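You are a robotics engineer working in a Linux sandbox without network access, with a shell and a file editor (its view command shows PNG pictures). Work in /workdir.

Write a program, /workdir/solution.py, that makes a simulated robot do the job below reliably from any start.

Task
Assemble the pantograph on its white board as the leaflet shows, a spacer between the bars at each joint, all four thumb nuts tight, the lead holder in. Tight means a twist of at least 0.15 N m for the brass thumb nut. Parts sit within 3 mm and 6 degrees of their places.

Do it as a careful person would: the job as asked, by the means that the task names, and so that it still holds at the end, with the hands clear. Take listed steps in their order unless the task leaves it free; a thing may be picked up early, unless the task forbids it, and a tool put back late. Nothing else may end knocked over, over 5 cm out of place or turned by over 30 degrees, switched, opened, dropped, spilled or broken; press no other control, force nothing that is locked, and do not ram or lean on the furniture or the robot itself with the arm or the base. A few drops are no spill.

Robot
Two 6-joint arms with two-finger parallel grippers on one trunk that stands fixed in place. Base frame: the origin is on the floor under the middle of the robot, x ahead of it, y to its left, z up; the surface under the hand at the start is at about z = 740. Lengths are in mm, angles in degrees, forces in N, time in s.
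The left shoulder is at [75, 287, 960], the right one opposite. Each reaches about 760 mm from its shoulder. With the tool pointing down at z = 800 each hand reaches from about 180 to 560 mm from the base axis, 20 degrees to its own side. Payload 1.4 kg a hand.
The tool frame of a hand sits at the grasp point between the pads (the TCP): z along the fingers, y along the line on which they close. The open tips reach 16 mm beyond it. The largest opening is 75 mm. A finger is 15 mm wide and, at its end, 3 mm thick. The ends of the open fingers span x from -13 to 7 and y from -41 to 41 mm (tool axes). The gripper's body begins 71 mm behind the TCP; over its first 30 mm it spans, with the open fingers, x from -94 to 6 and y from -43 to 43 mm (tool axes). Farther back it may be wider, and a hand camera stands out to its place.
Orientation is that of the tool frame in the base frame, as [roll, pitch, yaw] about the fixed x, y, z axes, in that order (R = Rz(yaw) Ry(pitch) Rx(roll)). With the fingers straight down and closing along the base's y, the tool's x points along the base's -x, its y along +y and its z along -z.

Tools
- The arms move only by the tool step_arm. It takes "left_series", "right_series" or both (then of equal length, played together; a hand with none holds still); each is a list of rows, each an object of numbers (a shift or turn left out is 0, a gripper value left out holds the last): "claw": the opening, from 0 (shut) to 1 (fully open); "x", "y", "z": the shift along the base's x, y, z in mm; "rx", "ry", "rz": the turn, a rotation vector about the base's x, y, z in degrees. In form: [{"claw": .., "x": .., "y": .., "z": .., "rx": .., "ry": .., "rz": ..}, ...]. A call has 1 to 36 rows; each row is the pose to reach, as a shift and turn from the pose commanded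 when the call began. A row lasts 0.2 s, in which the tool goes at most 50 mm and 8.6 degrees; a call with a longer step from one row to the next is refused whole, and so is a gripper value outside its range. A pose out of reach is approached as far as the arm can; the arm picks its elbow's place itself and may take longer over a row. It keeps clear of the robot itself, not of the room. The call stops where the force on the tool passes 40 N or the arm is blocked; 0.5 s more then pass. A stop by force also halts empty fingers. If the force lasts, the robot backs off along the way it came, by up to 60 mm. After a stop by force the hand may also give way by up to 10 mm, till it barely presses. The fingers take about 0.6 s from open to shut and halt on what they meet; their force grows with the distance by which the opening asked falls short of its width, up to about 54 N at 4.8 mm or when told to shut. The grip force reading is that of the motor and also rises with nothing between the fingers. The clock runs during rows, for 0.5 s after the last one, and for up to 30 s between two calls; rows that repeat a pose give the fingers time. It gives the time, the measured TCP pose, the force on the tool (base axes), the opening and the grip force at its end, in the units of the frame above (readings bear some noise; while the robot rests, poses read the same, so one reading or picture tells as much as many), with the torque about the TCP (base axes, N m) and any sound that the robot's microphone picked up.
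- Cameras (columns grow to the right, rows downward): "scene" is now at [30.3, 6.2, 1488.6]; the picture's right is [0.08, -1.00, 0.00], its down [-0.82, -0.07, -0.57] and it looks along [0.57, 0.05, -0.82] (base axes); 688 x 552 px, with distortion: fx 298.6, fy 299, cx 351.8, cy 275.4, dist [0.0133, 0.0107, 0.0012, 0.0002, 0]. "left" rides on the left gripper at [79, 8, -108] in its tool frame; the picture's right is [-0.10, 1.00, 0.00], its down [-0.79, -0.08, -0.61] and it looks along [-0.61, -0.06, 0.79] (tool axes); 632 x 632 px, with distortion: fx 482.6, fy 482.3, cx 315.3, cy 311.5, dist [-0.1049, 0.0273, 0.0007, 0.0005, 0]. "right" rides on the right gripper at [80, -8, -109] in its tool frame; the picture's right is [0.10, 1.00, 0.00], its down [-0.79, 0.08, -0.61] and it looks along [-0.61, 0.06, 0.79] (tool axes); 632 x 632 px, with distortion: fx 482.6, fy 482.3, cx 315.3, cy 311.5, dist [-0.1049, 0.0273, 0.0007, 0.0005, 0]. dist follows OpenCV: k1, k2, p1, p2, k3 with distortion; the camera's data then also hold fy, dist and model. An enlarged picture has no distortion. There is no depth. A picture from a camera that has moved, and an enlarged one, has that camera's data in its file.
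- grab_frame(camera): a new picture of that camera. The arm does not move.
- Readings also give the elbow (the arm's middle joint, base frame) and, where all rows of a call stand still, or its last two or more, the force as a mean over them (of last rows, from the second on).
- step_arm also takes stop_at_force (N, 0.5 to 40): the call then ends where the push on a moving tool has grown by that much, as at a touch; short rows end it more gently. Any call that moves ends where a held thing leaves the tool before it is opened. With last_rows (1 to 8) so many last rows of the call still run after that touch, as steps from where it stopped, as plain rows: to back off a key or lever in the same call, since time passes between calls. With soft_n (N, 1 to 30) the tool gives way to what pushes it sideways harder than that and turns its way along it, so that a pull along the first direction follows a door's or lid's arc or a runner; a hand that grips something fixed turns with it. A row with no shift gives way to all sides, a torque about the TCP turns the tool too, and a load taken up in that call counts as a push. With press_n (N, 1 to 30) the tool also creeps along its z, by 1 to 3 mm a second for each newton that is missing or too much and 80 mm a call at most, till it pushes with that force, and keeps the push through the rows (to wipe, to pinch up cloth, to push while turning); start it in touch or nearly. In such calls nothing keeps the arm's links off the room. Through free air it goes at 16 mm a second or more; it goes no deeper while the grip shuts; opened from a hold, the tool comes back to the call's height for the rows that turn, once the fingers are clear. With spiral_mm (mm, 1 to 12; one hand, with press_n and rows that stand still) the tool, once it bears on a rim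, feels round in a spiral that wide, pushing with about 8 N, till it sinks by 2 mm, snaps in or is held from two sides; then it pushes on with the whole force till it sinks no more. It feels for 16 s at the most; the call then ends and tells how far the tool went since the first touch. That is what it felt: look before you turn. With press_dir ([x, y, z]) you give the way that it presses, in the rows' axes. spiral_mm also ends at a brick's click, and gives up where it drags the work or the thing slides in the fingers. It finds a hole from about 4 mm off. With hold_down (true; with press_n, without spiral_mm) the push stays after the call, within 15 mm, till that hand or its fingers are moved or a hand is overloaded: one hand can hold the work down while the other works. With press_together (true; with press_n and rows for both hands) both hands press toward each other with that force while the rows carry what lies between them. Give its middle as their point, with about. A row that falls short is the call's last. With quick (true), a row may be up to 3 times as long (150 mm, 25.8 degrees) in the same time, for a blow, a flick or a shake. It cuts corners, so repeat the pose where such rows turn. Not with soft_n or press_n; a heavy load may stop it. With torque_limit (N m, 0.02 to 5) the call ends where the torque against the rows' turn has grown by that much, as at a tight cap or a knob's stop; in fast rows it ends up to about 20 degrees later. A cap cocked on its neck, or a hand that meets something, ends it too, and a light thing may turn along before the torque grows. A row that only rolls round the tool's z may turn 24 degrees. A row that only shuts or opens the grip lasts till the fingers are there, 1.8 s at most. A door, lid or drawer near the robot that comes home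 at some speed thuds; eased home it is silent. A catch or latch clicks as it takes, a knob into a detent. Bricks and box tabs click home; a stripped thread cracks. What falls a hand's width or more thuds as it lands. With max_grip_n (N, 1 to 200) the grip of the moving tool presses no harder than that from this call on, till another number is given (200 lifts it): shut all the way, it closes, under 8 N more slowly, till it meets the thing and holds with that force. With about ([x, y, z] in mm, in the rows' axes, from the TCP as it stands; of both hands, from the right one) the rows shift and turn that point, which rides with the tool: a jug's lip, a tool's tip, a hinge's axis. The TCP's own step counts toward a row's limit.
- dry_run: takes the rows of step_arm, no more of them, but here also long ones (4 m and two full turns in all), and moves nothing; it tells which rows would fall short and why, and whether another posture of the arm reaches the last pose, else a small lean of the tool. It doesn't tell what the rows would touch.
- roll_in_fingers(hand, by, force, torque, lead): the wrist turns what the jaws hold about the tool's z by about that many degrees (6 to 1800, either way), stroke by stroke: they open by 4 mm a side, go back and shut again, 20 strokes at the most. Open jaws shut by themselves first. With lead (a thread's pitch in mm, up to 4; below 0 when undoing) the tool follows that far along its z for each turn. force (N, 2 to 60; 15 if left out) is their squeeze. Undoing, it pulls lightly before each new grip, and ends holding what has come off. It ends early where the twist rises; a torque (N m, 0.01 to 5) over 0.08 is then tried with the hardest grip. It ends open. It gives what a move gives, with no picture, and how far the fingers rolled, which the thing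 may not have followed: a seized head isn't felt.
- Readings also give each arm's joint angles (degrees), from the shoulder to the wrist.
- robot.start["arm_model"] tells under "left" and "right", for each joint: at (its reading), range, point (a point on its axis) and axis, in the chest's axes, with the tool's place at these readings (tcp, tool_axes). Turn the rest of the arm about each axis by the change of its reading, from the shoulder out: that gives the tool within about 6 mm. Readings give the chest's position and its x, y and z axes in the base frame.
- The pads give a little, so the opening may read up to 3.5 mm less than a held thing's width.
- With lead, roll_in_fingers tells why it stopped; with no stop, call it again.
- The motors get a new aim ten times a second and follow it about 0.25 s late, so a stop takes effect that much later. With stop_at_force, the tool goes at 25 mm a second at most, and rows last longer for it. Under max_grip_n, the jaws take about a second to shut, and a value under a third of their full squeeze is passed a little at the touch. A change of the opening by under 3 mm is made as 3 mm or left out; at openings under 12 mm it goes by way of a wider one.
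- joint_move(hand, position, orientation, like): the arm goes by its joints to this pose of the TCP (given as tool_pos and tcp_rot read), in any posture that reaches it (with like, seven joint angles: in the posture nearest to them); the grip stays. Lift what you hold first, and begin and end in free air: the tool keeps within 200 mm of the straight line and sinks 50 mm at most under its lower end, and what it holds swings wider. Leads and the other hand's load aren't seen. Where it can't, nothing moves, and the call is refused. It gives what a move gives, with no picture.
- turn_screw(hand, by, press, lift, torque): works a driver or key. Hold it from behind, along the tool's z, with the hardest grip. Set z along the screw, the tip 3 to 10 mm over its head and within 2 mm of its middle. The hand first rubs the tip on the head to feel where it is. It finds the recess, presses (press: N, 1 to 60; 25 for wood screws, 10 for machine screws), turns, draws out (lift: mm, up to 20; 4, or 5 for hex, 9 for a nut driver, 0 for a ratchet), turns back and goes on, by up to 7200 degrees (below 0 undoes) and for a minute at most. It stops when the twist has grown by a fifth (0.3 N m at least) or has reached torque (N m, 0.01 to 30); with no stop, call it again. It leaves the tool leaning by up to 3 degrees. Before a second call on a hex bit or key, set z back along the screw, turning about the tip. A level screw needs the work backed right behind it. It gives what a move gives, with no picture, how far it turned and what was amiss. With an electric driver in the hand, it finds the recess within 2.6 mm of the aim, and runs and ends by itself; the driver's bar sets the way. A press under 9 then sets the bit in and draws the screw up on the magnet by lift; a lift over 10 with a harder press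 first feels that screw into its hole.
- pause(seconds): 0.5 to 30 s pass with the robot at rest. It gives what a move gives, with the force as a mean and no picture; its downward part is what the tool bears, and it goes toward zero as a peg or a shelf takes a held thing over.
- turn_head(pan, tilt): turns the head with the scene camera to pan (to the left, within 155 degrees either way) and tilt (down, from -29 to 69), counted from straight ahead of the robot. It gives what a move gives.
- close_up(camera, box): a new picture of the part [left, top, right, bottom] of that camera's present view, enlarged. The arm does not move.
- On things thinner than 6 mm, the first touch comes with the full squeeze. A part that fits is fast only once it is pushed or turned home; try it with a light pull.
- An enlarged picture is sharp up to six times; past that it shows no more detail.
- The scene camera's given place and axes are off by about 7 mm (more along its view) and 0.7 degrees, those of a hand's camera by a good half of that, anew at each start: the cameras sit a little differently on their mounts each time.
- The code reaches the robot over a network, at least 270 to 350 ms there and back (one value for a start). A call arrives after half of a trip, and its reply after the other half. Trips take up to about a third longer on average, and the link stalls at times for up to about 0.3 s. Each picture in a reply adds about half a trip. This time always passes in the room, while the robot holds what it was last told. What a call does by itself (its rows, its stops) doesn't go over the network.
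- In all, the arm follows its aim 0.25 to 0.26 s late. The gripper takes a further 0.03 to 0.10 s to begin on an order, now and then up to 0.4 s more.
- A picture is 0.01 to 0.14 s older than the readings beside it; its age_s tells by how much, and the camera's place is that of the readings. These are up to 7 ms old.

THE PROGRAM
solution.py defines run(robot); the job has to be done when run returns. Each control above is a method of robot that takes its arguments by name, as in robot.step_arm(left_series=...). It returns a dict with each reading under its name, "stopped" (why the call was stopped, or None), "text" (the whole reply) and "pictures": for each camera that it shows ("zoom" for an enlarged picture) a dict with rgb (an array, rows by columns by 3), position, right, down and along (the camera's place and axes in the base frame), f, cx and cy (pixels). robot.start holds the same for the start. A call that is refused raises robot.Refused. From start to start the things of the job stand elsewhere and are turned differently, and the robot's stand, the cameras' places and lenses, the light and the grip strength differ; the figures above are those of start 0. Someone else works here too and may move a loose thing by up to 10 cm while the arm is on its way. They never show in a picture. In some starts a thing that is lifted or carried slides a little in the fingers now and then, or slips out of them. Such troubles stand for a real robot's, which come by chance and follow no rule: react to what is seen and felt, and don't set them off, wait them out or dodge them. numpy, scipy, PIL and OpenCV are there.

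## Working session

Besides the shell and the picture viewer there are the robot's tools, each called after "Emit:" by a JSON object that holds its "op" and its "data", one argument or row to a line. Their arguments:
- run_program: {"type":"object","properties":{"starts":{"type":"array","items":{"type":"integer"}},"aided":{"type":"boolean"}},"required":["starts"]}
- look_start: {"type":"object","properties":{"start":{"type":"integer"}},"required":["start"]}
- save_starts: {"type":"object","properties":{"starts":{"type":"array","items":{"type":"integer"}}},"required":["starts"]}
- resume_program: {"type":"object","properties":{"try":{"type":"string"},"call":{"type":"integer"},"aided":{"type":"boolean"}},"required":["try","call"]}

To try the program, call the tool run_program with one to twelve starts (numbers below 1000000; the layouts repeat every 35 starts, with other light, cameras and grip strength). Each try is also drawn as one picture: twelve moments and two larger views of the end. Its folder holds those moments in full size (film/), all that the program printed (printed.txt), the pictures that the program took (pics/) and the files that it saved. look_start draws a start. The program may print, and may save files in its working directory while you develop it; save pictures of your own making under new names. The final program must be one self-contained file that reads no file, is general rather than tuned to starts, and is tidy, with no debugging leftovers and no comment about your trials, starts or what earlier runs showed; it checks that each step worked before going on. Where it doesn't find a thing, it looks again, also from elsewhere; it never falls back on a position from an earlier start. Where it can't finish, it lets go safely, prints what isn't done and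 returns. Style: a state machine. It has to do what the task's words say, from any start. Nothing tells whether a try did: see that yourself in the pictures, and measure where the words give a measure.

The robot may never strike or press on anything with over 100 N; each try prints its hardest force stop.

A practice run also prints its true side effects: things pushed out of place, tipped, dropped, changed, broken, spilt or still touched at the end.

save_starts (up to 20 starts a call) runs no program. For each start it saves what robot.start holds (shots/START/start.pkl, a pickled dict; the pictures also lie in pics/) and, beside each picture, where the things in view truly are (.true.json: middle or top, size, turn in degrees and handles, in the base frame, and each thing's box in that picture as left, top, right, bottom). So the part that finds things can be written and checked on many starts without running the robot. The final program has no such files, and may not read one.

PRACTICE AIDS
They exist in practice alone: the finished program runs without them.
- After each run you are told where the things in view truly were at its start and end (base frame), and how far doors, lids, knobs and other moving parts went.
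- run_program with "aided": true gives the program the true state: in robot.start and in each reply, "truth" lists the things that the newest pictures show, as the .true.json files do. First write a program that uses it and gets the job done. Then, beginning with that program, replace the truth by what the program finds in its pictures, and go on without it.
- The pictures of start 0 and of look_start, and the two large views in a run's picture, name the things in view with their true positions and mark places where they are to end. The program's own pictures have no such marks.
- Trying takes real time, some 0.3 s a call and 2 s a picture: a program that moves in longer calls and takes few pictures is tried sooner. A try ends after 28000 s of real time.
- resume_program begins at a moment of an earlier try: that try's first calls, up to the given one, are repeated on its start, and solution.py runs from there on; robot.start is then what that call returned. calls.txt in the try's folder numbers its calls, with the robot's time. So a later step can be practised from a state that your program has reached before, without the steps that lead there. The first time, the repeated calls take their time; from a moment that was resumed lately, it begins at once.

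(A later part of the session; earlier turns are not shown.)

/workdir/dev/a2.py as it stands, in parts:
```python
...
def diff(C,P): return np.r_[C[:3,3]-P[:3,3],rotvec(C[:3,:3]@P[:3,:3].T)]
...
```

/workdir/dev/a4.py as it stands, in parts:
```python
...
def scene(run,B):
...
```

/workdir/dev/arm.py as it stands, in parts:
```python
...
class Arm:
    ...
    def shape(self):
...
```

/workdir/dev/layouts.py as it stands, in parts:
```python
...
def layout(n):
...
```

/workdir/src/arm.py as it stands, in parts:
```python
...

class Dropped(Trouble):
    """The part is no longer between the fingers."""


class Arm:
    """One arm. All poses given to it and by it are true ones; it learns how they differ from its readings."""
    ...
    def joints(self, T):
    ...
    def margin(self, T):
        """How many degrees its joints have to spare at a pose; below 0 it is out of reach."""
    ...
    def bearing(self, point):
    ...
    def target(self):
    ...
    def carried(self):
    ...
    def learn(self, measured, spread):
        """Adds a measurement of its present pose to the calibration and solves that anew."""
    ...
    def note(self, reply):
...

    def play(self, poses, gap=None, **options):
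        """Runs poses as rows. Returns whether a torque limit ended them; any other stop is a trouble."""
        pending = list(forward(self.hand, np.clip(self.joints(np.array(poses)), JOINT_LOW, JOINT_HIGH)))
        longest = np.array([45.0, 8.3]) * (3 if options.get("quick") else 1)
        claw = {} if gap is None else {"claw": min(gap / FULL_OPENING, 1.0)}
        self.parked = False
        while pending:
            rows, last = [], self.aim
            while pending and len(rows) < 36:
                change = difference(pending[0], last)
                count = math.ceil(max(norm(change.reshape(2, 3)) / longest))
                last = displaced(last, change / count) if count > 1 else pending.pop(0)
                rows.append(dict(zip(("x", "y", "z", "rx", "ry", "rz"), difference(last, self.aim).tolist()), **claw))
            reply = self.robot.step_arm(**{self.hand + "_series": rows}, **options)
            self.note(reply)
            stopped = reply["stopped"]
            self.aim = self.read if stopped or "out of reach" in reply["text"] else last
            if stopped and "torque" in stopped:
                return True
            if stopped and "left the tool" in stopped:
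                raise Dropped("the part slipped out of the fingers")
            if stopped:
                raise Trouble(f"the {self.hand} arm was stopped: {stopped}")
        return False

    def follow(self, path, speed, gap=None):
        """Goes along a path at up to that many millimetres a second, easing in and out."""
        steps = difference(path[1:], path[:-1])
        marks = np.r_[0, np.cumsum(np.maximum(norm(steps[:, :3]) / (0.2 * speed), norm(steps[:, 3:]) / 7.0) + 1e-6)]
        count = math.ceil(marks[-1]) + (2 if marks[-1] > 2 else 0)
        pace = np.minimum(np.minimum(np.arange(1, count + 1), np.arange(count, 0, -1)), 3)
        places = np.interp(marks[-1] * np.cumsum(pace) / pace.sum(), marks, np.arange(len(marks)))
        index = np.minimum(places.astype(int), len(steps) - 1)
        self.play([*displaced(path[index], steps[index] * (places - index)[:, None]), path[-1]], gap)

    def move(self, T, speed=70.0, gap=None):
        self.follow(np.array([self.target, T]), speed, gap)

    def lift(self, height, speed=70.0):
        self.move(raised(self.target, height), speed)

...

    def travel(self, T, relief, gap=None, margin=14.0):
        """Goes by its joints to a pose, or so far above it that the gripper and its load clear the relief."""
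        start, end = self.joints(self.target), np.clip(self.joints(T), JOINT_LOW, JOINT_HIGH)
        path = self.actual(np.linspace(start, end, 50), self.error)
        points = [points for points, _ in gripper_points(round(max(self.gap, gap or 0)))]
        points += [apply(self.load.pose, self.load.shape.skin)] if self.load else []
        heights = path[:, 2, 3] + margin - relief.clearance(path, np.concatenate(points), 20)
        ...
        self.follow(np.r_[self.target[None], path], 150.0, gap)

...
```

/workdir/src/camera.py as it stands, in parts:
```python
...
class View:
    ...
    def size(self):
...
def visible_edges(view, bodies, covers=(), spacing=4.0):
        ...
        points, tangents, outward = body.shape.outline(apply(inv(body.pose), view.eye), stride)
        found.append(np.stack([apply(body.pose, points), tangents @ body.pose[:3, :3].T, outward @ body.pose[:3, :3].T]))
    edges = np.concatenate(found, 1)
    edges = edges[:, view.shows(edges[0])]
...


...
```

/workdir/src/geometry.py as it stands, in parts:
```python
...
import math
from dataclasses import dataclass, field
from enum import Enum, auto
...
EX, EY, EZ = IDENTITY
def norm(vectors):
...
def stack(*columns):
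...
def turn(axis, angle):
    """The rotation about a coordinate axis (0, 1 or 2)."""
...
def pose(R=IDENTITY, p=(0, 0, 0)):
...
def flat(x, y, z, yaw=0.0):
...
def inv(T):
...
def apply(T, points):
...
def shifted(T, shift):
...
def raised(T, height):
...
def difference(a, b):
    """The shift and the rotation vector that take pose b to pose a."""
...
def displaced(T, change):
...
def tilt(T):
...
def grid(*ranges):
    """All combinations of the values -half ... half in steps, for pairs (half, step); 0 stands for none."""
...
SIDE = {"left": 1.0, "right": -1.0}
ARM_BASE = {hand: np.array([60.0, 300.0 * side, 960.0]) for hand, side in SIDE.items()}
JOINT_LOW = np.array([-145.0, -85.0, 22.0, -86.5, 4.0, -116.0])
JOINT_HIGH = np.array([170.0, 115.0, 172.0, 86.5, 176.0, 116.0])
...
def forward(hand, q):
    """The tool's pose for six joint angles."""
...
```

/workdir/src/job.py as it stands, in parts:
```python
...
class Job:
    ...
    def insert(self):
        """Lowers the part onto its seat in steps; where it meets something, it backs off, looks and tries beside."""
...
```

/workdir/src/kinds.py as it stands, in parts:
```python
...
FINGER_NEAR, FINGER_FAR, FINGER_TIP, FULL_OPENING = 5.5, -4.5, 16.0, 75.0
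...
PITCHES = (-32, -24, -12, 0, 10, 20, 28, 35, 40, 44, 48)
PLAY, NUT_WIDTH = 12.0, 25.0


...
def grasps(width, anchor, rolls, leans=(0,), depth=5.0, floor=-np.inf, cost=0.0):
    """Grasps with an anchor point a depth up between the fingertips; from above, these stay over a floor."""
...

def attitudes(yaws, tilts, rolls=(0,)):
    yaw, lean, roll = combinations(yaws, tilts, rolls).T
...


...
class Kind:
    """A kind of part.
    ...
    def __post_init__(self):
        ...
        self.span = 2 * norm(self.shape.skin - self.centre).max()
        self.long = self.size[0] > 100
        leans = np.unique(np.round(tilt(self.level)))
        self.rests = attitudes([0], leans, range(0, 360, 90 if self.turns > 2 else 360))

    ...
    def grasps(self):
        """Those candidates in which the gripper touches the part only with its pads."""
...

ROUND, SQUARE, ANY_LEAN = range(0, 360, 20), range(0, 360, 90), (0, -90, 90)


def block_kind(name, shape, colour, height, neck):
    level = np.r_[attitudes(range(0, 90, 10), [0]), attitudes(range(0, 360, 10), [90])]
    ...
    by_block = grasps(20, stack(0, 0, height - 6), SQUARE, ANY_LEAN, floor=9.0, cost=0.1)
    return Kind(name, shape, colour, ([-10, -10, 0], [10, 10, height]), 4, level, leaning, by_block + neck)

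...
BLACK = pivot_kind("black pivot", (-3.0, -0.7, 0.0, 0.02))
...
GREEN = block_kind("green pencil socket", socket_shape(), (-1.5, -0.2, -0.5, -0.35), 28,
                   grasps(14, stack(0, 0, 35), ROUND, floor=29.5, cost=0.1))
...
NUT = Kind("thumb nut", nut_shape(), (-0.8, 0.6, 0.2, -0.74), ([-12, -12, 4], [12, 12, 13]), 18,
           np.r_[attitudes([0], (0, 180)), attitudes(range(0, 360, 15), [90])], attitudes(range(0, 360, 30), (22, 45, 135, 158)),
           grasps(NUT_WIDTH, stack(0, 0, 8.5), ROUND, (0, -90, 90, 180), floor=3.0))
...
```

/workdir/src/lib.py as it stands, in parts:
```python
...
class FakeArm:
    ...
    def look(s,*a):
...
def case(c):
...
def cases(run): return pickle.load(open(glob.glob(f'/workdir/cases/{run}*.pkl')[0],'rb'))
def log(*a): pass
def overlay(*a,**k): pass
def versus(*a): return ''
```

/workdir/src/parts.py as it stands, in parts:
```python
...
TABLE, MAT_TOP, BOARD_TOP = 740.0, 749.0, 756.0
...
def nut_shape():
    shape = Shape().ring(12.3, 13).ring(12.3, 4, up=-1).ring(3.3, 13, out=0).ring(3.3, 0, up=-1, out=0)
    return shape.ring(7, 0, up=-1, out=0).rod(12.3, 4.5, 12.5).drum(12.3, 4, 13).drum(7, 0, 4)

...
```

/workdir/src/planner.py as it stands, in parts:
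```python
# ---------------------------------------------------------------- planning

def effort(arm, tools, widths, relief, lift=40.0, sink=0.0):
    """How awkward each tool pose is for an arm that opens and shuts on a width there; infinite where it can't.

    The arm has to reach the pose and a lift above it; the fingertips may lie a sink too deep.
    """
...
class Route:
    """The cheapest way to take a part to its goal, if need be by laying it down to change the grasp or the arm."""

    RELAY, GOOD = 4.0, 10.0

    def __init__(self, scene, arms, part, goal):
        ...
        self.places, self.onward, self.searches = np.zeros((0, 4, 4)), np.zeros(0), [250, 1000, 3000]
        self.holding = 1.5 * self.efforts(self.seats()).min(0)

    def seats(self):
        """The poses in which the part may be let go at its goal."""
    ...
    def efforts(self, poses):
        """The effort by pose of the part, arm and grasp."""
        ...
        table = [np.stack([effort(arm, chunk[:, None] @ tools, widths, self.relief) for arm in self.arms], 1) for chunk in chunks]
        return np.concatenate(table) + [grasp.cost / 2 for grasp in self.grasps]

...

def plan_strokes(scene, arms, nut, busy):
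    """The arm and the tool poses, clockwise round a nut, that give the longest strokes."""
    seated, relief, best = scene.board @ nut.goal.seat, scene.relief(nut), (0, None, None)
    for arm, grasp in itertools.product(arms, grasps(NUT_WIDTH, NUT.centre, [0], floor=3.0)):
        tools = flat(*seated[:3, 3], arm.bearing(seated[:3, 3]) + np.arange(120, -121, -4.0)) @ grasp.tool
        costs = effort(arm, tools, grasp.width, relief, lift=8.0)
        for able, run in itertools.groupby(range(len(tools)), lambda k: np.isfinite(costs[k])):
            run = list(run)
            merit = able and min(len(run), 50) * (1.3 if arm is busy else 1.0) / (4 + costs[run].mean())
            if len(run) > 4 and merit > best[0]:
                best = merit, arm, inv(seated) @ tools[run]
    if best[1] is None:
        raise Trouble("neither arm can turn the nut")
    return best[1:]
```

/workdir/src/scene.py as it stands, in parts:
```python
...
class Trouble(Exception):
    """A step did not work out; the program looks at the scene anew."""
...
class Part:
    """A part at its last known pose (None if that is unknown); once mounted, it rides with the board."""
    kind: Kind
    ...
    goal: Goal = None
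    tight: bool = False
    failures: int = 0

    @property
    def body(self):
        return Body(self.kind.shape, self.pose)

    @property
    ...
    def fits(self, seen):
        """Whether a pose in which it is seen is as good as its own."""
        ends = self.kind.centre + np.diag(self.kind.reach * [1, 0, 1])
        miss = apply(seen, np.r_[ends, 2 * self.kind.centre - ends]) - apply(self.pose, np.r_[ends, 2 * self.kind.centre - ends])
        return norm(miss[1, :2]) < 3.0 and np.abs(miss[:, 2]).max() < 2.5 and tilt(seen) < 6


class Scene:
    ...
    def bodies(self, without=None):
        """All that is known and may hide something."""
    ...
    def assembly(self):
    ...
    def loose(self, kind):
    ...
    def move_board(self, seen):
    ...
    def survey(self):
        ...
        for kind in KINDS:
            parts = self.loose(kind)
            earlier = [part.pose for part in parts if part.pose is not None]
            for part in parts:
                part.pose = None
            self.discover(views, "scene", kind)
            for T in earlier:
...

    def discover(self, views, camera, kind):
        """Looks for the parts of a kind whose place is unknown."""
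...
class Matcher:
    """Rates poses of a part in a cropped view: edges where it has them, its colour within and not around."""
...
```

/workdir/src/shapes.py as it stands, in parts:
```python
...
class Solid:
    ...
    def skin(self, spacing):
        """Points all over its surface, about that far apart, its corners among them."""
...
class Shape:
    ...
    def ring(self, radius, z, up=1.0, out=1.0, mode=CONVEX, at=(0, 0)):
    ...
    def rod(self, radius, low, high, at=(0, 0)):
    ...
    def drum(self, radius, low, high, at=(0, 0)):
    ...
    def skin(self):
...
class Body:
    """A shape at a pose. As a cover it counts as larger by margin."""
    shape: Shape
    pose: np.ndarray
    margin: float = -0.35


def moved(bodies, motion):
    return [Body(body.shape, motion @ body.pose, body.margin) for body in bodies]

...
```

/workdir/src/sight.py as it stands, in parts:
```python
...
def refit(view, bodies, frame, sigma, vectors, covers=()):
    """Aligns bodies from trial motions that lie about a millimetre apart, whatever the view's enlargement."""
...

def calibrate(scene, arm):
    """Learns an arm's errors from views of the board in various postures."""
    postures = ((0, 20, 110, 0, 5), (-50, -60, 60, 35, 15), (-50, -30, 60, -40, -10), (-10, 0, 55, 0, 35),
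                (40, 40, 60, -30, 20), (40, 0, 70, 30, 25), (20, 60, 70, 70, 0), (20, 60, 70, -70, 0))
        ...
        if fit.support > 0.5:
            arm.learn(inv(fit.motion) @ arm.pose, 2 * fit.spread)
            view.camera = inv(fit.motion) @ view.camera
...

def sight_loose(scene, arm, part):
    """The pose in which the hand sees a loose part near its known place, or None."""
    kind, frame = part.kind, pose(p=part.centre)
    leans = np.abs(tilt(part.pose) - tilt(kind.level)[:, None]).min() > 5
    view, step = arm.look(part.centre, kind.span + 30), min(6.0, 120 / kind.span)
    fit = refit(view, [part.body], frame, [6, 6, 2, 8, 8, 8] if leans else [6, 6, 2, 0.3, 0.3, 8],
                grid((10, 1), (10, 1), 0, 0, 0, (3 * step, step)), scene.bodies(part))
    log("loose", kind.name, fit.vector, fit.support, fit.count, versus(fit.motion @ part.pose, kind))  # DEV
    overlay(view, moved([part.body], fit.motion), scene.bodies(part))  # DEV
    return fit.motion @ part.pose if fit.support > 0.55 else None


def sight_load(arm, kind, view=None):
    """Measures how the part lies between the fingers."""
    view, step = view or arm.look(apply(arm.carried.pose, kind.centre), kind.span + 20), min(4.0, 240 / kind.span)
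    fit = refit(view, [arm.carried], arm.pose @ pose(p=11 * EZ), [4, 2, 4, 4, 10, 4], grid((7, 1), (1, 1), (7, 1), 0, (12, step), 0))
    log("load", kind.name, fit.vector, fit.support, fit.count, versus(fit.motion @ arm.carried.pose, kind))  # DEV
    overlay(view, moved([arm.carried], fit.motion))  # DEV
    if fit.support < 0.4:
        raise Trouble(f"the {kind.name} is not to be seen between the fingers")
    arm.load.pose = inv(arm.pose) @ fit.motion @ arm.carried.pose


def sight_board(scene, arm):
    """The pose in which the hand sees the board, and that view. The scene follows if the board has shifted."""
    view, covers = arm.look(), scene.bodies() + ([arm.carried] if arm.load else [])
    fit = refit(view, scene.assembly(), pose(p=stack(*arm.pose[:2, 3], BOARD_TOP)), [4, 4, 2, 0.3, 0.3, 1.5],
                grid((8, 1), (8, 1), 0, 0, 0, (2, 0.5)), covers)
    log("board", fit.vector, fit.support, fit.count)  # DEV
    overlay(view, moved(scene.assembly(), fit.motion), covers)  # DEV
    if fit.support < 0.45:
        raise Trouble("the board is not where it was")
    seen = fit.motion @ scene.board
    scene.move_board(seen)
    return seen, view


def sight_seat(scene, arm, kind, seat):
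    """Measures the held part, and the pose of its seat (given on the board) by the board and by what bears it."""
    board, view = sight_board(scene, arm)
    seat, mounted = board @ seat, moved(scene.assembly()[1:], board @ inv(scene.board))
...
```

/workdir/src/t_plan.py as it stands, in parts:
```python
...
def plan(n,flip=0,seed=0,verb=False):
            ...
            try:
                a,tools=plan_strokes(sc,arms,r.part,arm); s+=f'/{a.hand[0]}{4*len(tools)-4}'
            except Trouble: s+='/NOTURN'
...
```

View /tmp/m.png

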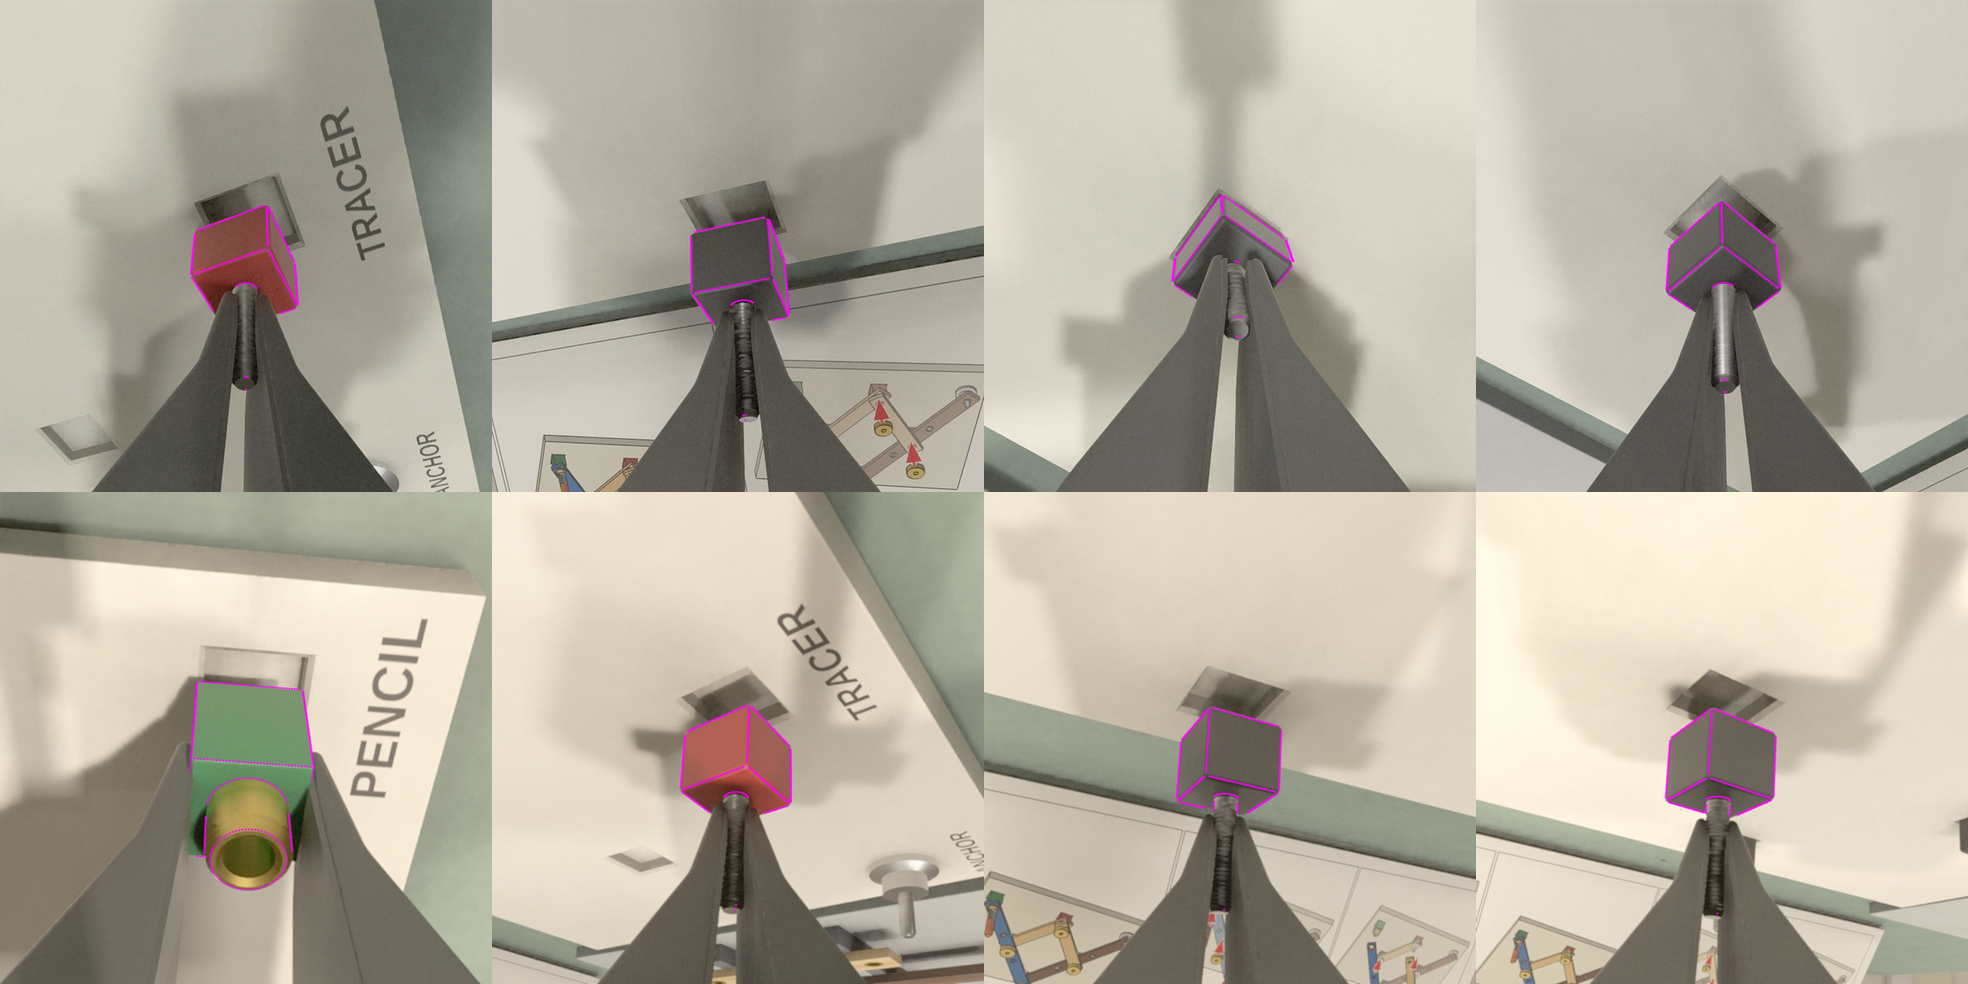

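```bash
cd /workdir/src; python3 - <<'EOF'
s=open('shapes.py').read()
s=s.replace('''    """A shape at a pose. As a cover it counts as larger by margin."""
    shape: Shape
    pose: np.ndarray
    margin: float = -0.35
''','''    """A shape at a pose. As a cover it counts as larger by margin; below its floor it is not to be seen."""
    shape: Shape
    pose: np.ndarray
    margin: float = -0.35
    floor: float = -np.inf
''')
s=s.replace("Body(body.shape, motion @ body.pose, body.margin)","replace(body, pose=motion @ body.pose)")
open('shapes.py','w').write(s)
s=open('geometry.py').read()
s=s.replace("from dataclasses import dataclass, field","from dataclasses import dataclass, field, replace")
open('geometry.py','w').write(s)
s=open('camera.py').read()
s=s.replace("""        found.append(np.stack([apply(body.pose, points), tangents @ body.pose[:3, :3].T, outward @ body.pose[:3, :3].T]))
""","""        edges = np.stack([apply(body.pose, points), tangents @ body.pose[:3, :3].T, outward @ body.pose[:3, :3].T])
        found.append(edges[:, edges[0, :, 2] > body.floor])
""")
open('camera.py','w').write(s)
s=open('scene.py').read()
s=s.replace("        return Body(self.kind.shape, self.pose)\n","        return Body(self.kind.shape, self.pose, floor=BOARD_TOP if self.goal else -np.inf)\n")
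open('scene.py','w').write(s)
s=open('kinds.py').read()
s=s.replace("ring(12.3","ring(12.5").replace("rod(12.3","rod(12.5").replace("drum(12.3","drum(12.5")
open('kinds.py','w').write(s)
EOF
cat > t_mount.py <<'EOF'
import sys; sys.path.insert(0,'/workdir/src')
import lib
from lib import *
np.set_printoptions(precision=1)
for run in sys.argv[1:]:
  for c in cases(run):
    if c['by']!='sight_mounted' or c['state']!='CHECK': continue
    sc,arm,part=case(c); kind=part.kind
    view=arm.look()
    near=refit(view,[part.body],part.pose,[1.2,1.2,.7,.7,.7,1.5 if not kind.long else .3],grid((2,1),(2,1),0,0,0,0),sc.bodies(part))
    vectors = grid((1, 1), (1, 1), (9, 1), 0, (6, 1) if part.kind.long else 0, 0) + [0, 0, 7, 0, 0, 0]
    wide=refit(view,[part.body],part.pose,[1,1,8,3,4,2],vectors,sc.bodies(part))
    print(c['call'],kind.name[:12].ljust(12),round(180-tilt(arm.pose)),near.vector,f'{near.support:.2f} {near.count}','|',wide.vector,f'{wide.support:.2f}',flush=True)
EOF
python3 t_mount.py 021_start31 > /tmp/b31.txt & python3 t_mount.py 021_start23 > /tmp/b23.txt; wait; cat /tmp/b31.txt /tmp/b23.txt
```

```text
79 green pencil 0 [ 0.   0.5  0.1  0.   0.2 -0.2] 0.91 403 | [-0.2  0.6 -0.1  0.3  0.8 -0.3] 0.95
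107 red tracer p 12 [ 0.5 -0.9 -0.   0.1  0.2 -0.4] 0.81 344 | [ 0.6  0.  -1.  -0.3  0.5 -0.3] 0.80
177 black pivot  30 [-0.1  1.   0.2  0.3  0.2 -0.2] 0.86 347 | [-0.2  1.1  0.1  0.4  0.6 -0.2] 0.86
197 black pivot  30 [ 0.2 -0.1  0.1  0.2  0.2 -0.3] 0.84 346 | [ 0.1 -0.1 -0.1  0.4  0.7 -0.2] 0.84
222 black pivot  8 [-1.2  1.3  0.  -0.3 -0.3  0.1] 0.85 341 | [-0.6  0.7  0.  -2.2 -2.1  0.1] 0.85
225 black pivot  8 [-0.1 -0.   0.2 -0.1 -0.2 -0. ] 0.80 342 | [-0.6  0.6  2.3  0.4  0.2 -0.1] 0.81
254 black pivot  13 [ 1.3  0.1 -0.2 -0.2  0.1  0.7] 0.73 343 | [ 1.5 -0.  -1.2  0.5  0.7  0.1] 0.78
257 black pivot  13 [ 0.2 -0.1  0.   0.2  0.2  0.2] 0.61 344 | [-0.3  0.3  1.6 -1.1 -1.  -0.1] 0.74
285 black pivot  14 [ 1.1 -0.2 -0.1  0.  -0.   0.3] 0.68 344 | [ 0.8 -0.  -0.9  1.7  1.6  0.6] 0.82
288 black pivot  14 [ 1.1 -1.2  0.3  0.1  0.1  0.2] 0.62 345 | [-0.3  0.1  1.5 -1.4 -1.   0.1] 0.70
317 black pivot  14 [ 0.8 -0.4 -0.1 -0.1  0.   0.6] 0.71 343 | [ 0.6 -0.2 -1.1  1.7  1.7  0.5] 0.83
320 black pivot  14 [ 1.  -0.8  0.2  0.1  0.1  0.1] 0.66 344 | [-0.2  0.3  0.8 -1.5 -1.  -0.2] 0.74
346 black pivot  14 [ 0.7 -0.1  0.   0.2  0.2  0.4] 0.67 344 | [ 0.7 -0.1 -0.6  2.   1.8  0.6] 0.82
349 black pivot  14 [ 0.2  0.4  0.1  0.  -0.2  0.1] 0.70 344 | [-0.2  0.6  1.5 -1.1 -0.7 -0.1] 0.74
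376 black pivot  13 [ 0.  -0.1 -0.1  0.1  0.2  0.1] 0.66 343 | [ 0.4 -0.5 -1.2  1.6  1.7  0.5] 0.85
379 black pivot  13 [ 0.9 -0.7  0.2  0.1  0.1 -0. ] 0.66 344 | [-0.3  0.3  0.8 -1.6 -1.2 -0.2] 0.77
444 black pivot  14 [ 0.6 -0.4 -0.1 -0.2  0.2  1.1] 0.72 344 | [ 0.7 -0.2 -1.1  1.7  1.6  0.4] 0.84
447 black pivot  14 [ 0.9 -1.1  0.2  0.1  0.1  0.1] 0.66 344 | [-0.3  0.1  1.2 -1.6 -1.3 -0. ] 0.73
473 black pivot  13 [ 0.2 -0.2 -0.   0.2  0.2  0.2] 0.68 344 | [ 0.4 -0.5 -0.9  1.3  1.3  0.3] 0.83
476 black pivot  12 [ 0.9 -0.8  0.2  0.1  0.1  0.1] 0.64 344 | [-0.3  0.2  1.  -1.8 -1.3 -0. ] 0.73
503 black pivot  12 [ 0.9  1.2 -0.4 -0.3  0.1  0.9] 0.76 341 | [ 1.5  0.6 -2.2  0.4  0.6  0.1] 0.91
506 black pivot  12 [ 0.9 -0.7  0.2  0.   0.1 -0.2] 0.65 344 | [-0.1  0.4  0.9 -1.7 -1.4 -0.1] 0.74
532 black pivot  11 [ 0.7  0.  -0.2  0.  -0.2  0.2] 0.71 343 | [ 1.  -0.4 -1.5  0.4  0.5 -0. ] 0.86
535 black pivot  11 [ 0.8 -0.7  0.1  0.   0.1 -0.2] 0.64 344 | [ 0.4 -0.3 -1.5  0.3  0.4 -0.2] 0.70
560 long brown b 2 [ 0.3 -0.1  0.2  0.  -0.1 -0.1] 0.95 423 | [ 0.1 -0.   0.6  0.2 -0.  -0.1] 0.95
585 short pale b 1 [-0.1 -0.7  0.3 -0.  -0.1  0. ] 0.95 405 | [-0.2 -0.7  0.8  0.2  0.2  0. ] 0.96
606 spacer       20 [ 0.2 -1.2  1.  -0.  -0.2  0. ] 0.93 202 | [-0.  -1.1  1.3  0.1 -0.   0. ] 0.93
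626 spacer       28 [ 0.1  0.6  0.5  0.  -0.1  0. ] 0.93 211 | [-0.   0.6  0.6  0.  -0.1 -0. ] 0.94
658 spacer       17 [ 1.7 -1.1  0.1 -0.   0.  -0. ] 0.21 205 | [-0.2  0.3 17.4  1.3 -2.1  0. ] 0.23
661 spacer       17 [-0.7 -0.3 -0.3 -0.   0.  -0. ] 0.22 212 | [-0.3  0.2 -1.1 -0.2 -0.5  0. ] 0.18
691 spacer       1 [-0.1 -1.7 -0.2  0.   0.   0. ] 0.19 210 | [ 0.3 -0.6  5.7  1.6 -2.4  0.1] 0.25
694 spacer       3 [ 1.6  1.2  0.4 -0.1  0.  -0. ] 0.21 198 | [ 0.5 -0.5  1.4  1.4 -2.6 -0. ] 0.22
727 spacer       1 [ 0.8  0.   0.1  0.  -0.1  0. ] 0.65 209 | [1.3 1.1 2.2 1.4 0.2 0.1] 0.91
760 spacer       1 [ 0.3  0.4  0.3  0.   0.  -0. ] 0.58 210 | [-0.5 -0.1  2.7  1.1 -0.4 -0. ] 0.96
763 spacer       0 [ 0.6  0.9  0.3  0.1  0.  -0. ] 0.59 207 | [-0.1  0.5  2.5  1.1 -0.2 -0. ] 0.94
815 spacer       0 [ 1.2 -0.2  0.3  0.1 -0.2 -0. ] 0.52 198 | [ 0.3 -0.4  2.8  0.9 -1.6 -0. ] 0.90
818 spacer       0 [ 1.4  0.3  0.3  0.1 -0.2 -0. ] 0.52 205 | [ 0.6  0.1  2.8  0.9 -1.4  0. ] 0.91
844 short pale b 1 [-0.4  1.   0.1 -0.  -0.2  0.6] 0.68 412 | [-0.1  0.8  1.2 -0.6 -0.9  1. ] 0.98
871 long blue ba 1 [-2.  -0.3 -0.1 -0.   0.1  0.1] 0.97 404 | [-1.7 -0.4 -1.1 -0.1 -0.2  0.1] 0.96
75 green pencil 1 [-0.3  0.4  0.1 -0.4 -0.4  0.4] 0.87 363 | [-0.1 -0.   0.3 -1.  -0.7  0.2] 0.87
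107 red tracer p 32 [-0.6  0.1 -0.1 -0.1  0.1 -0.1] 0.58 347 | [-0.2  0.9 -1.1 -2.3  1.7 -1.6] 0.75
128 black pivot  38 [-0.2  0.6  0.  -0.3 -0.   0.1] 0.70 345 | [-0.2  0.7 -0.2 -0.4  0.5  0.3] 0.78
149 black pivot  37 [ 0.5  0.3  0.1 -0.3  0.3 -0.1] 0.61 346 | [ 0.4  0.3 -0.  -0.9  0.7 -0.1] 0.73
152 black pivot  38 [ 0.4 -0.1 -0.2 -0.4 -0.1  0. ] 0.60 344 | [ 0.6  0.4 -1.1 -0.7  0.9 -0. ] 0.75
174 black pivot  38 [-0.1 -0.8 -0.4 -0.1  0.3 -0.1] 0.60 343 | [ 0.5 -0.4 -1.2 -0.8  1.3  0.6] 0.75
177 black pivot  38 [ 0.4  0.  -0.1 -0.3  0.  -0.2] 0.64 336 | [ 0.5  0.3 -0.7 -0.5  0.8 -0.2] 0.77
216 long brown b 20 [ 0.   0.1 -0.2  0.   0.1  0. ] 0.93 414 | [ 0.2  0.1 -0.3  0.4  0.1  0. ] 0.93
242 short pale b 20 [ 0.5  1.1 -0.5  0.   0.3 -0. ] 0.99 413 | [ 0.8  1.1 -0.9  0.1  0.2 -0. ] 0.99
265 spacer       40 [ 0.1 -1.   0.5 -0.  -0.  -0. ] 0.92 209 | [ 0.  -1.   0.6 -0.1  0.  -0. ] 0.91
288 spacer       28 [-0.7  0.8  0.5 -0.2 -0.1 -0. ] 0.92 206 | [-0.8  0.6  0.7 -0.3 -0.1 -0. ] 0.90
308 spacer       20 [ 0.2 -0.3  0.3 -0.  -0.1 -0. ] 0.94 210 | [ 0.1 -0.3  0.4 -0.1 -0.  -0.1] 0.93
339 spacer       10 [ 1.6 -0.1  0.6  0.  -0.1 -0. ] 0.95 199 | [ 1.4 -0.3  1.  -0.1 -0.  -0. ] 0.94
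365 short pale b 28 [-1.1 -0.   0.3 -0.   0.1 -0. ] 0.97 412 | [-0.7 -0.1  0.7 -0.6 -0.1 -0. ] 0.96
418 long blue ba 40 [0.  0.  0.  0.  0.  0.1] 0.89 530 | [0.  0.  0.  0.1 0.  0.1] 0.90
447 thumb nut    40 [-0.7  0.   0.8 -0.  -0.1  0.1] 0.79 298 | [-1.  -0.1  0.9 -0.1 -0.1  0.1] 0.86
```

```bash
cd /workdir/src; python3 - <<'EOF'
def sub(f,a,b,n=1):
    s=open(f).read(); assert s.count(a)>=1,(f,a); open(f,'w').write(s.replace(a,b))
# ---- sight
s=open('sight.py').read()
head=s[:s.index('def sight_loose')]
head=head.replace("arm.learn(inv(fit.motion) @ arm.pose, 2 * fit.spread)","arm.learn(inv(fit.motion) @ arm.pose, fit.spread)")
head=head.replace('''

def calibrate(''','''

def likelier(expected, other):
    """The fit near the expected pose, unless the other one is clearly better."""
    return other if other.support > expected.support + 0.2 else expected


def calibrate(''')
tail='''def sight_loose(scene, arm, part):
    """The pose in which the hand sees a loose part near its known place, or None."""
    kind, lean = part.kind, tilt(part.pose)
    view, step = arm.look(part.centre, kind.span + 30), min(6.0, 120 / kind.span)
    rocks = 8.0 if np.abs(lean - tilt(kind.level)).min() > 5 else 0.3
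    is_round = kind.turns > 4 and abs(lean - 90) > 85
    fit = refit(view, [part.body], pose(p=part.centre), [6, 6, 1.5, rocks, rocks, 0.1 if is_round else 8],
                grid((10, 1), (10, 1), 0, 0, 0, 0 if is_round else (3 * step, step)), scene.bodies(part))
    log("loose", kind.name, fit.vector, fit.support, fit.count, versus(fit.motion @ part.pose, kind))  # DEV
    overlay(view, moved([part.body], fit.motion), scene.bodies(part))  # DEV
    return fit.motion @ part.pose if fit.support > 0.55 else None


def sight_load(arm, kind, view=None):
    """Measures how the part lies between the fingers: much as before, unless it has clearly slid."""
    view, step = view or arm.look(apply(arm.carried.pose, kind.centre), kind.span + 20), min(4.0, 240 / kind.span)
    pads = arm.pose @ pose(p=11 * EZ)
    fit = likelier(refit(view, [arm.carried], pads, [1.2, 0.5, 1.2, 0.4, 0.5, 0.4], grid((2, 1), 0, (2, 1), 0, 0, 0)),
                   refit(view, [arm.carried], pads, [4, 1, 4, 3, 10, 3], grid((9, 1), 0, (9, 1), 0, (5 * step, step), 0)))
    log("load", kind.name, fit.vector, fit.support, fit.count, versus(fit.motion @ arm.carried.pose, kind))  # DEV
    overlay(view, moved([arm.carried], fit.motion))  # DEV
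    if fit.support < 0.4:
        raise Trouble(f"the {kind.name} is not to be seen between the fingers")
    arm.load.pose = inv(arm.pose) @ fit.motion @ arm.carried.pose


def sight_board(scene, arm):
    """The pose in which the hand sees the board. The scene follows if the board has shifted."""
    view, covers = arm.look(), scene.bodies() + ([arm.carried] if arm.load else [])
    fit = refit(view, scene.assembly(), pose(p=stack(*arm.pose[:2, 3], BOARD_TOP)), [4, 4, 0.8, 0.15, 0.15, 1.5],
                grid((8, 1), (8, 1), 0, 0, 0, (2, 0.5)), covers)
    log("board", fit.vector, fit.support, fit.count)  # DEV
    overlay(view, moved(scene.assembly(), fit.motion), covers)  # DEV
    if fit.support < 0.45:
        raise Trouble("the board is not where it was")
    seen = fit.motion @ scene.board
    scene.move_board(seen)
    return seen


def sight_mounted(scene, arm, part):
    """The pose in which the hand sees a part at or above its seat, or None."""
    view, covers = arm.look(part.centre + 4 * EZ, part.kind.span + 30), scene.bodies(part)
    above = grid((1, 1), (1, 1), (9, 1), 0, (6, 1) if part.kind.long else 0, 0) + [0, 0, 7, 0, 0, 0]
    fit = likelier(refit(view, [part.body], part.pose, [1.2, 1.2, 0.7, 0.7, 0.7, 1], grid((2, 1), (2, 1), 0, 0, 0, 0), covers),
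                   refit(view, [part.body], part.pose, [1, 1, 8, 3, 4, 2], above, covers))
    log("mounted", part.kind.name, fit.vector, fit.support, fit.count, versus(fit.motion @ part.pose, part.kind))  # DEV
    overlay(view, moved([part.body], fit.motion), covers)  # DEV
    return fit.motion @ part.pose if fit.support > 0.45 else None
'''
open('sight.py','w').write(head+tail)

# ---- scene
sub('scene.py','''        ends = self.kind.centre + np.diag(self.kind.reach * [1, 0, 1])
        miss = apply(seen, np.r_[ends, 2 * self.kind.centre - ends]) - apply(self.pose, np.r_[ends, 2 * self.kind.centre - ends])
        return norm(miss[1, :2]) < 3.0 and np.abs(miss[:, 2]).max() < 2.5 and tilt(seen) < 6
''','''        miss = apply(seen, self.kind.ends) - apply(self.pose, self.kind.ends)
        return norm(miss[:, :2]).max() < 3.5 and np.abs(miss[:, 2]).max() < 3.0 and tilt(seen) < 6
''')
sub('scene.py','''    tight: bool = False
    failures: int = 0
''','''    failures: int = 0
    turned: float = 0.0
    tight: bool = False
''')
sub('scene.py','''"""A part at its last known pose (None if that is unknown); once mounted, it rides with the board."""''',
'''"""A part at its last known pose (None if that is unknown); once mounted at a goal, it rides with the board."""''')
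sub('scene.py','''            parts = self.loose(kind)
            earlier = [part.pose for part in parts if part.pose is not None]
            for part in parts:
                part.pose = None
''','''            parts = [part for part in self.loose(kind) if part.pose is None or not self.confirms(views, part)]
            earlier = [part.pose for part in parts if part.pose is not None]
            for part in parts:
                part.pose = None
''')
sub('scene.py','''    def discover(self, views, camera, kind):''','''    def confirms(self, views, part):
        """Whether the head's views show a part where it is thought to be."""
        matchers = (Matcher(view, self.greys["scene"], part.kind, part.centre, 1.8, self.bodies(part)) for view in views)
        return any(matcher.best(part.pose, grid((4, 1), (4, 1)))[0] > self.FOUND + 0.1 for matcher in matchers)

    def discover(self, views, camera, kind):''')

# ---- kinds
sub('kinds.py','''        self.long = self.size[0] > 100
''','''        self.long = self.size[0] > 100
        self.ends = stack([-1, 1], 0, 0) * max(self.reach[0] - 12, 0)
''')
sub('kinds.py','''def attitudes(yaws''','''def end_grasps(length, cost):
    """Grasps of a lying block by its foot and its tip."""
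    middle, holds = stack(0, 0, length / 2), grasps(length, np.zeros(3), (0, 180), cost=cost)
    return [replace(hold, tool=pose(turn(2, roll) @ turn(0, 90), middle) @ hold.tool) for roll in SQUARE for hold in holds]


def attitudes(yaws''')
sub('kinds.py','''    return Kind(name, shape, colour, ([-10, -10, 0], [10, 10, height]), 4, level, leaning, by_block + neck)''',
'''    by_ends = end_grasps(shape.skin[:, 2].max(), cost=1.5)
    return Kind(name, shape, colour, ([-10, -10, 0], [10, 10, height]), 4, level, leaning, by_block + neck + by_ends)''')
sub('kinds.py','''ROUND, SQUARE, ANY_LEAN = range(0, 360, 20), range(0, 360, 90), (0, -90, 90)


''','')
sub('kinds.py','''PLAY, NUT_WIDTH = 12.0, 25.0
''','''ROUND, SQUARE, ANY_LEAN = range(0, 360, 20), range(0, 360, 90), (0, -90, 90)
PLAY, NUT_WIDTH = 12.0, 25.0
''')

# ---- arm
s=open('arm.py').read()
a=s.index('    def play(self'); b=s.index('    def travel(self')
s=s[:a]+'''    def play(self, poses, gap=None, **options):
        """Runs poses as rows, with one opening or one for each. Returns whether a torque limit ended them."""
        reads = forward(self.hand, np.clip(self.joints(np.array(poses)), JOINT_LOW, JOINT_HIGH))
        claws = [{} if g is None else {"claw": min(g / FULL_OPENING, 1.0)} for g in np.broadcast_to(gap, len(reads))]
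        pending, longest = list(zip(reads, claws)), np.array([45.0, 8.3]) * (3 if options.get("quick") else 1)
        self.parked = False
        while pending:
            rows, last = [], self.aim
            while pending and len(rows) < 36:
                change, claw = difference(pending[0][0], last), pending[0][1]
                count = math.ceil(max(norm(change.reshape(2, 3)) / longest))
                last = displaced(last, change / count) if count > 1 else pending.pop(0)[0]
                rows.append(dict(zip(("x", "y", "z", "rx", "ry", "rz"), difference(last, self.aim).tolist()), **claw))
            reply = self.robot.step_arm(**{self.hand + "_series": rows}, **options)
            self.note(reply)
            stopped = reply["stopped"]
            self.aim = self.read if stopped or "out of reach" in reply["text"] else last
            if stopped and "torque" in stopped:
                return True
            if stopped and "left the tool" in stopped:
                raise Dropped("the part slipped out of the fingers")
            if stopped:
                raise Trouble(f"the {self.hand} arm was stopped: {stopped}")
        return False

    def follow(self, path, speed, gap=None):
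        """Goes along a path at up to that many millimetres a second."""
        steps = difference(path[1:], path[:-1])
        self.play([*eased(path, np.maximum(norm(steps[:, :3]) / (ROW_TIME * speed), norm(steps[:, 3:]) / 7.0)), path[-1]], gap)

    def sweep(self, path, haste=1.0):
        """Rows along a path in which no joint turns faster than it can follow closely."""
        by_joints = (np.abs(np.diff(self.joints(path), axis=0)) / (ROW_TIME * JOINT_SPEEDS)).max(1)
        return eased(path, np.maximum(by_joints, norm(difference(path[1:], path[:-1])[:, 3:]) / 8.0) / haste)

    def move(self, T, speed=70.0, gap=None):
        self.follow(np.array([self.target, T]), speed, gap)

    def lift(self, height, speed=70.0):
        self.move(raised(self.target, height), speed)

    def grip(self, gap):
        self.play([self.target], gap)

    def relax(self):
        """Takes back a downward push, so that the hand does not drop when it lets go."""
        self.lift(max(self.pose[2, 3] - self.target[2, 3], 0.0))

    def settle(self, T, tolerance):
        """Goes to a pose and corrects its aim till it is within a tolerance of it."""
        self.move(T)
        for _ in range(3):
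            miss = difference(self.pose, T)
            if norm(miss[:2]) < tolerance and abs(miss[2]) < 1.5:
                break
            log("   settle", miss)  # DEV
            self.play([displaced(self.target, -0.7 * np.clip(miss, -3, 3))] * 2)

'''+s[b:]
s=s.replace('''

class Dropped(Trouble):''','''ROW_TIME, JOINT_SPEEDS = 0.2, np.array([20.0, 14.0, 20.0, 20.0, 40.0, 40.0])


def eased(path, durations):
    """Rows along a path whose steps take at least those numbers of rows, easing in and out."""
    steps, marks = difference(path[1:], path[:-1]), np.r_[0, np.cumsum(durations + 1e-6)]
    count = math.ceil(marks[-1]) + (2 if marks[-1] > 2 else 0)
    pace = np.minimum(np.minimum(np.arange(1, count + 1), np.arange(count, 0, -1)), 3)
    places = np.interp(marks[-1] * np.cumsum(pace) / pace.sum(), marks, np.arange(len(marks)))
    index = np.minimum(places.astype(int), len(steps) - 1)
    return displaced(path[index], steps[index] * (places - index)[:, None])


class Dropped(Trouble):''')
open('arm.py','w').write(s)

# ---- planner
sub('planner.py','''        self.holding = 1.5 * self.efforts(self.seats()).min(0)
''','''        whims = np.random.default_rng(part.failures).uniform(0, 0.4 * min(part.failures, 4), (len(arms), len(self.grasps)))
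        self.extra = whims + [grasp.cost / 2 for grasp in self.grasps]
        self.holding = 1.5 * self.efforts(self.seats()).min(0)
''')
sub('planner.py','''np.concatenate(table) + [grasp.cost / 2 for grasp in self.grasps]''','''np.concatenate(table) + self.extra''')
sub('planner.py','''    """The cheapest way to take a part to its goal, if need be by laying it down to change the grasp or the arm."""''',
'''    """The cheapest way to take a part to its goal, if need be by laying it down to change the grasp or the arm.

    Each failure with the part shuffles the costs of its grasps a little more, so that other ones get tried.
    """''')
s=open('planner.py').read()
s=s[:s.index('def plan_strokes')]+'''def plan_strokes(scene, arms, nut, busy):
    """The arm and the tool poses, clockwise round a nut at steps of STROKE_STEP, that turn it soonest and most easily."""
    seated, relief, best = scene.board @ nut.goal.seat, scene.relief(nut), (0, None, None)
    for arm, grasp in itertools.product(arms, grasps(NUT_WIDTH, NUT.centre, [0], floor=3.0)):
        tools = flat(*seated[:3, 3], arm.bearing(seated[:3, 3]) + np.arange(120, -121, -STROKE_STEP)) @ grasp.tool
        costs = effort(arm, tools, grasp.width, relief, lift=8.0)
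        for able, run in itertools.groupby(range(len(tools)), lambda k: np.isfinite(costs[k])):
            run = list(run)
            for trim in range(0, len(run) // 2 - 3 if able else 0, 2):
                part = run[trim:len(run) - trim]
                rate = (len(part) - 1) / (1.6 * len(arm.sweep(tools[part])) + 25)
                merit = rate * (1.2 if arm is busy else 1.0) / (3 + costs[part].mean())
                if merit > best[0]:
                    best = merit, arm, inv(seated) @ tools[part]
    if best[1] is None:
        raise Trouble("neither arm can turn the nut")
    return best[1:]
'''
s=s.replace('''# ---------------------------------------------------------------- planning

''','''# ---------------------------------------------------------------- planning

STROKE_STEP = 4.0


''')
open('planner.py','w').write(s)
EOF
sed -i 's/s+=f./&/' t_plan.py; python3 - <<'EOF'
s=open('/workdir/src/t_plan.py').read()
s=s.replace("s+=f'/{a.hand[0]}{4*len(tools)-4}'","s+=f'/{a.hand[0]}{4*len(tools)-4}p{180-tilt(tools[0]):.0f}r{len(a.sweep(sc.board@goal.seat@tools))}'")
open('/workdir/src/t_plan.py','w').write(s)
EOF
ls /tmp/scene*.pkl; (python3 t_plan.py n 0 4 9 11 23 > /tmp/p1.txt 2>&1 & python3 t_plan.py n 25 27 13 14 34 > /tmp/p2.txt 2>&1; wait); cat /tmp/p1.txt /tmp/p2.txt
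```

```text
/tmp/scene0.pkl
/tmp/scene1.pkl
/tmp/scene12.pkl
/tmp/scene13.pkl
/tmp/scene19.pkl
/tmp/scene25.pkl
/tmp/scene3.pkl
/tmp/scene32.pkl
/tmp/scene4.pkl
/tmp/scene5.pkl
/tmp/scene7.pkl
/tmp/scene9.pkl
Still running in the background as job /tmp/bash_jobs.1000/fcea0176b6d3 (pid 5599).
```

```bash
cat /tmp/p1.txt /tmp/p2.txt
```

```text
0 t158 hops22 gre:1R36>35 red:1R35>35 bla:13R40>40L10>10L42>48 bla:7R48>48L20>20 bla:1R35>35 bro:0L20>20 pal:0L20>20 spa:2L44>44 spa:3L48>48 spa:2R35>35 spa:1R28>28 pal:0L10>10 blu:6L20>20R20>20 nut:2L44>44/l56p48r11 nut:1L35>35/l112p28r19 nut:1R35>35/r88p44r18 nut:1R28>28/l224p10r31 hol:1R40>40
4 t238 hops22 gre:1R28>28 red:2R40>40 bla:12R38>20L10>10L42>48 bla:6R44>44L20>20 bla:1R40>40 bro:0L10>10 pal:0L10>10 spa:2L40>40 spa:3L48>48 spa:2R40>40 spa:1R28>28 pal:0L10>10 blu:6L10>10L12>12 nut:2L40>40/l72p48r14 nut:1L35>35/l144p20r22 nut:1R40>40/l104p35r20 nut:1R28>28/l224p10r31 hol:1R40>40
25 t191 hops20 gre:1R36>35 red:10R10>10L48>42L0>0 bla:2R44>44 bla:2R44>44 bla:FAIL(pick) bro:0L10>10 pal:0L10>10 spa:2R44>44 spa:2R35>35 spa:1R28>28 spa:1R20>20 pal:0L10>10 blu:6L10>10L24>24 nut:1L40>40/l80p48r16 nut:1R40>40/l224p10r31 nut:1R20>20/r120p28r21 nut:0R20>20/r224p10r31 hol:1R35>35
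27 t267 hops18 gre:0R0>0 red:1R35>35 bla:2R44>44 bla:FAIL(pick) bla:12R44>44R48>42 bro:0L10>10 pal:0L10>10 spa:1L28>28 spa:2R35>35 spa:1R20>20 spa:1R20>20 pal:0L10>10 blu:1L10>10 nut:1L20>20/l120p28r21 nut:1L28>28/l232p0r32 nut:1R20>20/l224p10r31 nut:0R20>20/r224p10r31 hol:1R28>28
13 t53 hops19 gre:1R20>20 red:1R40>40 bla:1L40>40 bla:8R10>10L48>42 bla:FAIL(pick) bro:0L10>10 pal:0L10>10 spa:2L40>40 spa:2L40>40 spa:2R40>40 spa:2R35>35 pal:0L10>10 blu:7L20>20L28>28 nut:1L40>40/l80p48r16 nut:1L28>28/l152p20r23 nut:1L35>35/l104p28r18 nut:1R35>35/l224p10r31 hol:1R40>40
```

```bash
kill -- -$(cat /tmp/bash_jobs.1000/fcea0176b6d3/pid); cd /workdir/src; cat > t_far.py <<'EOF'
from t_plan import *
import cProfile
arms=[Arm(R,h) for h in SIDE]
print(len(BLACK.grasps),len(GREEN.grasps),len(NUT.grasps))
for n in range(35):
    L=layout(n)
    for t in L:
        if ('pivot' in t['name'] or 'socket' in t['name']):
            d=min(norm(np.array(t['centre'][:2])-ARM_BASE[h][:2]) for h in SIDE)
            if t['tilt']>3 and (d>560 or abs(t['tilt']-90)>3) or d>640: print(n,t['name'],t['centre'],t['tilt'],t['yaw'],round(d))
EOF
python3 t_far.py
```

```text
744 418 792
0 black pivot [652.0, -384.0, 750.0] 90 115.0 598
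0 black pivot [702.0, -105.0, 772.0] 0 -12.0 671
1 black pivot [401.0, -47.0, 757.0] 71 -12.0 425
3 black pivot [577.0, -2.0, 756.0] 72 8.0 597
4 black pivot [510.0, -54.0, 757.0] 71 166.0 513
5 black pivot [382.0, -107.0, 755.0] 77 -109.0 375
5 black pivot [458.0, -101.0, 756.0] 74 170.0 445
6 black pivot [639.0, -161.0, 750.0] 90 -116.0 595
7 black pivot [595.0, -63.0, 750.0] 90 108.0 585
9 black pivot [720.0, -226.0, 767.0] 28 129.0 664
12 black pivot [580.0, -31.0, 759.0] 63 -60.0 585
13 black pivot [667.0, -5.0, 758.0] 67 109.0 675
14 black pivot [689.0, -250.0, 750.0] 90 -123.0 631
14 black pivot [686.0, -165.0, 750.0] 90 -65.0 640
15 black pivot [528.0, -152.0, 756.0] 72 20.0 491
16 black pivot [557.0, -150.0, 758.0] 67 -69.0 519
18 black pivot [682.0, -164.0, 750.0] 90 114.0 637
19 black pivot [620.0, -267.0, 767.0] 26 -47.0 561
20 black pivot [511.0, -102.0, 757.0] 70 -106.0 493
21 black pivot [648.0, -254.0, 750.0] 90 8.0 590
23 black pivot [697.0, -186.0, 772.0] 0 160.0 647
24 black pivot [577.0, -1.0, 756.0] 74 10.0 597
25 black pivot [694.0, -98.0, 750.0] 90 168.0 665
25 black pivot [696.0, -227.0, 772.0] 0 31.0 640
27 black pivot [690.0, -175.0, 750.0] 90 156.0 642
27 black pivot [685.0, -121.0, 750.0] 90 -118.0 650
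32 black pivot [631.0, -194.0, 760.0] 58 22.0 581
33 black pivot [468.0, -1.0, 758.0] 69 110.0 506
```

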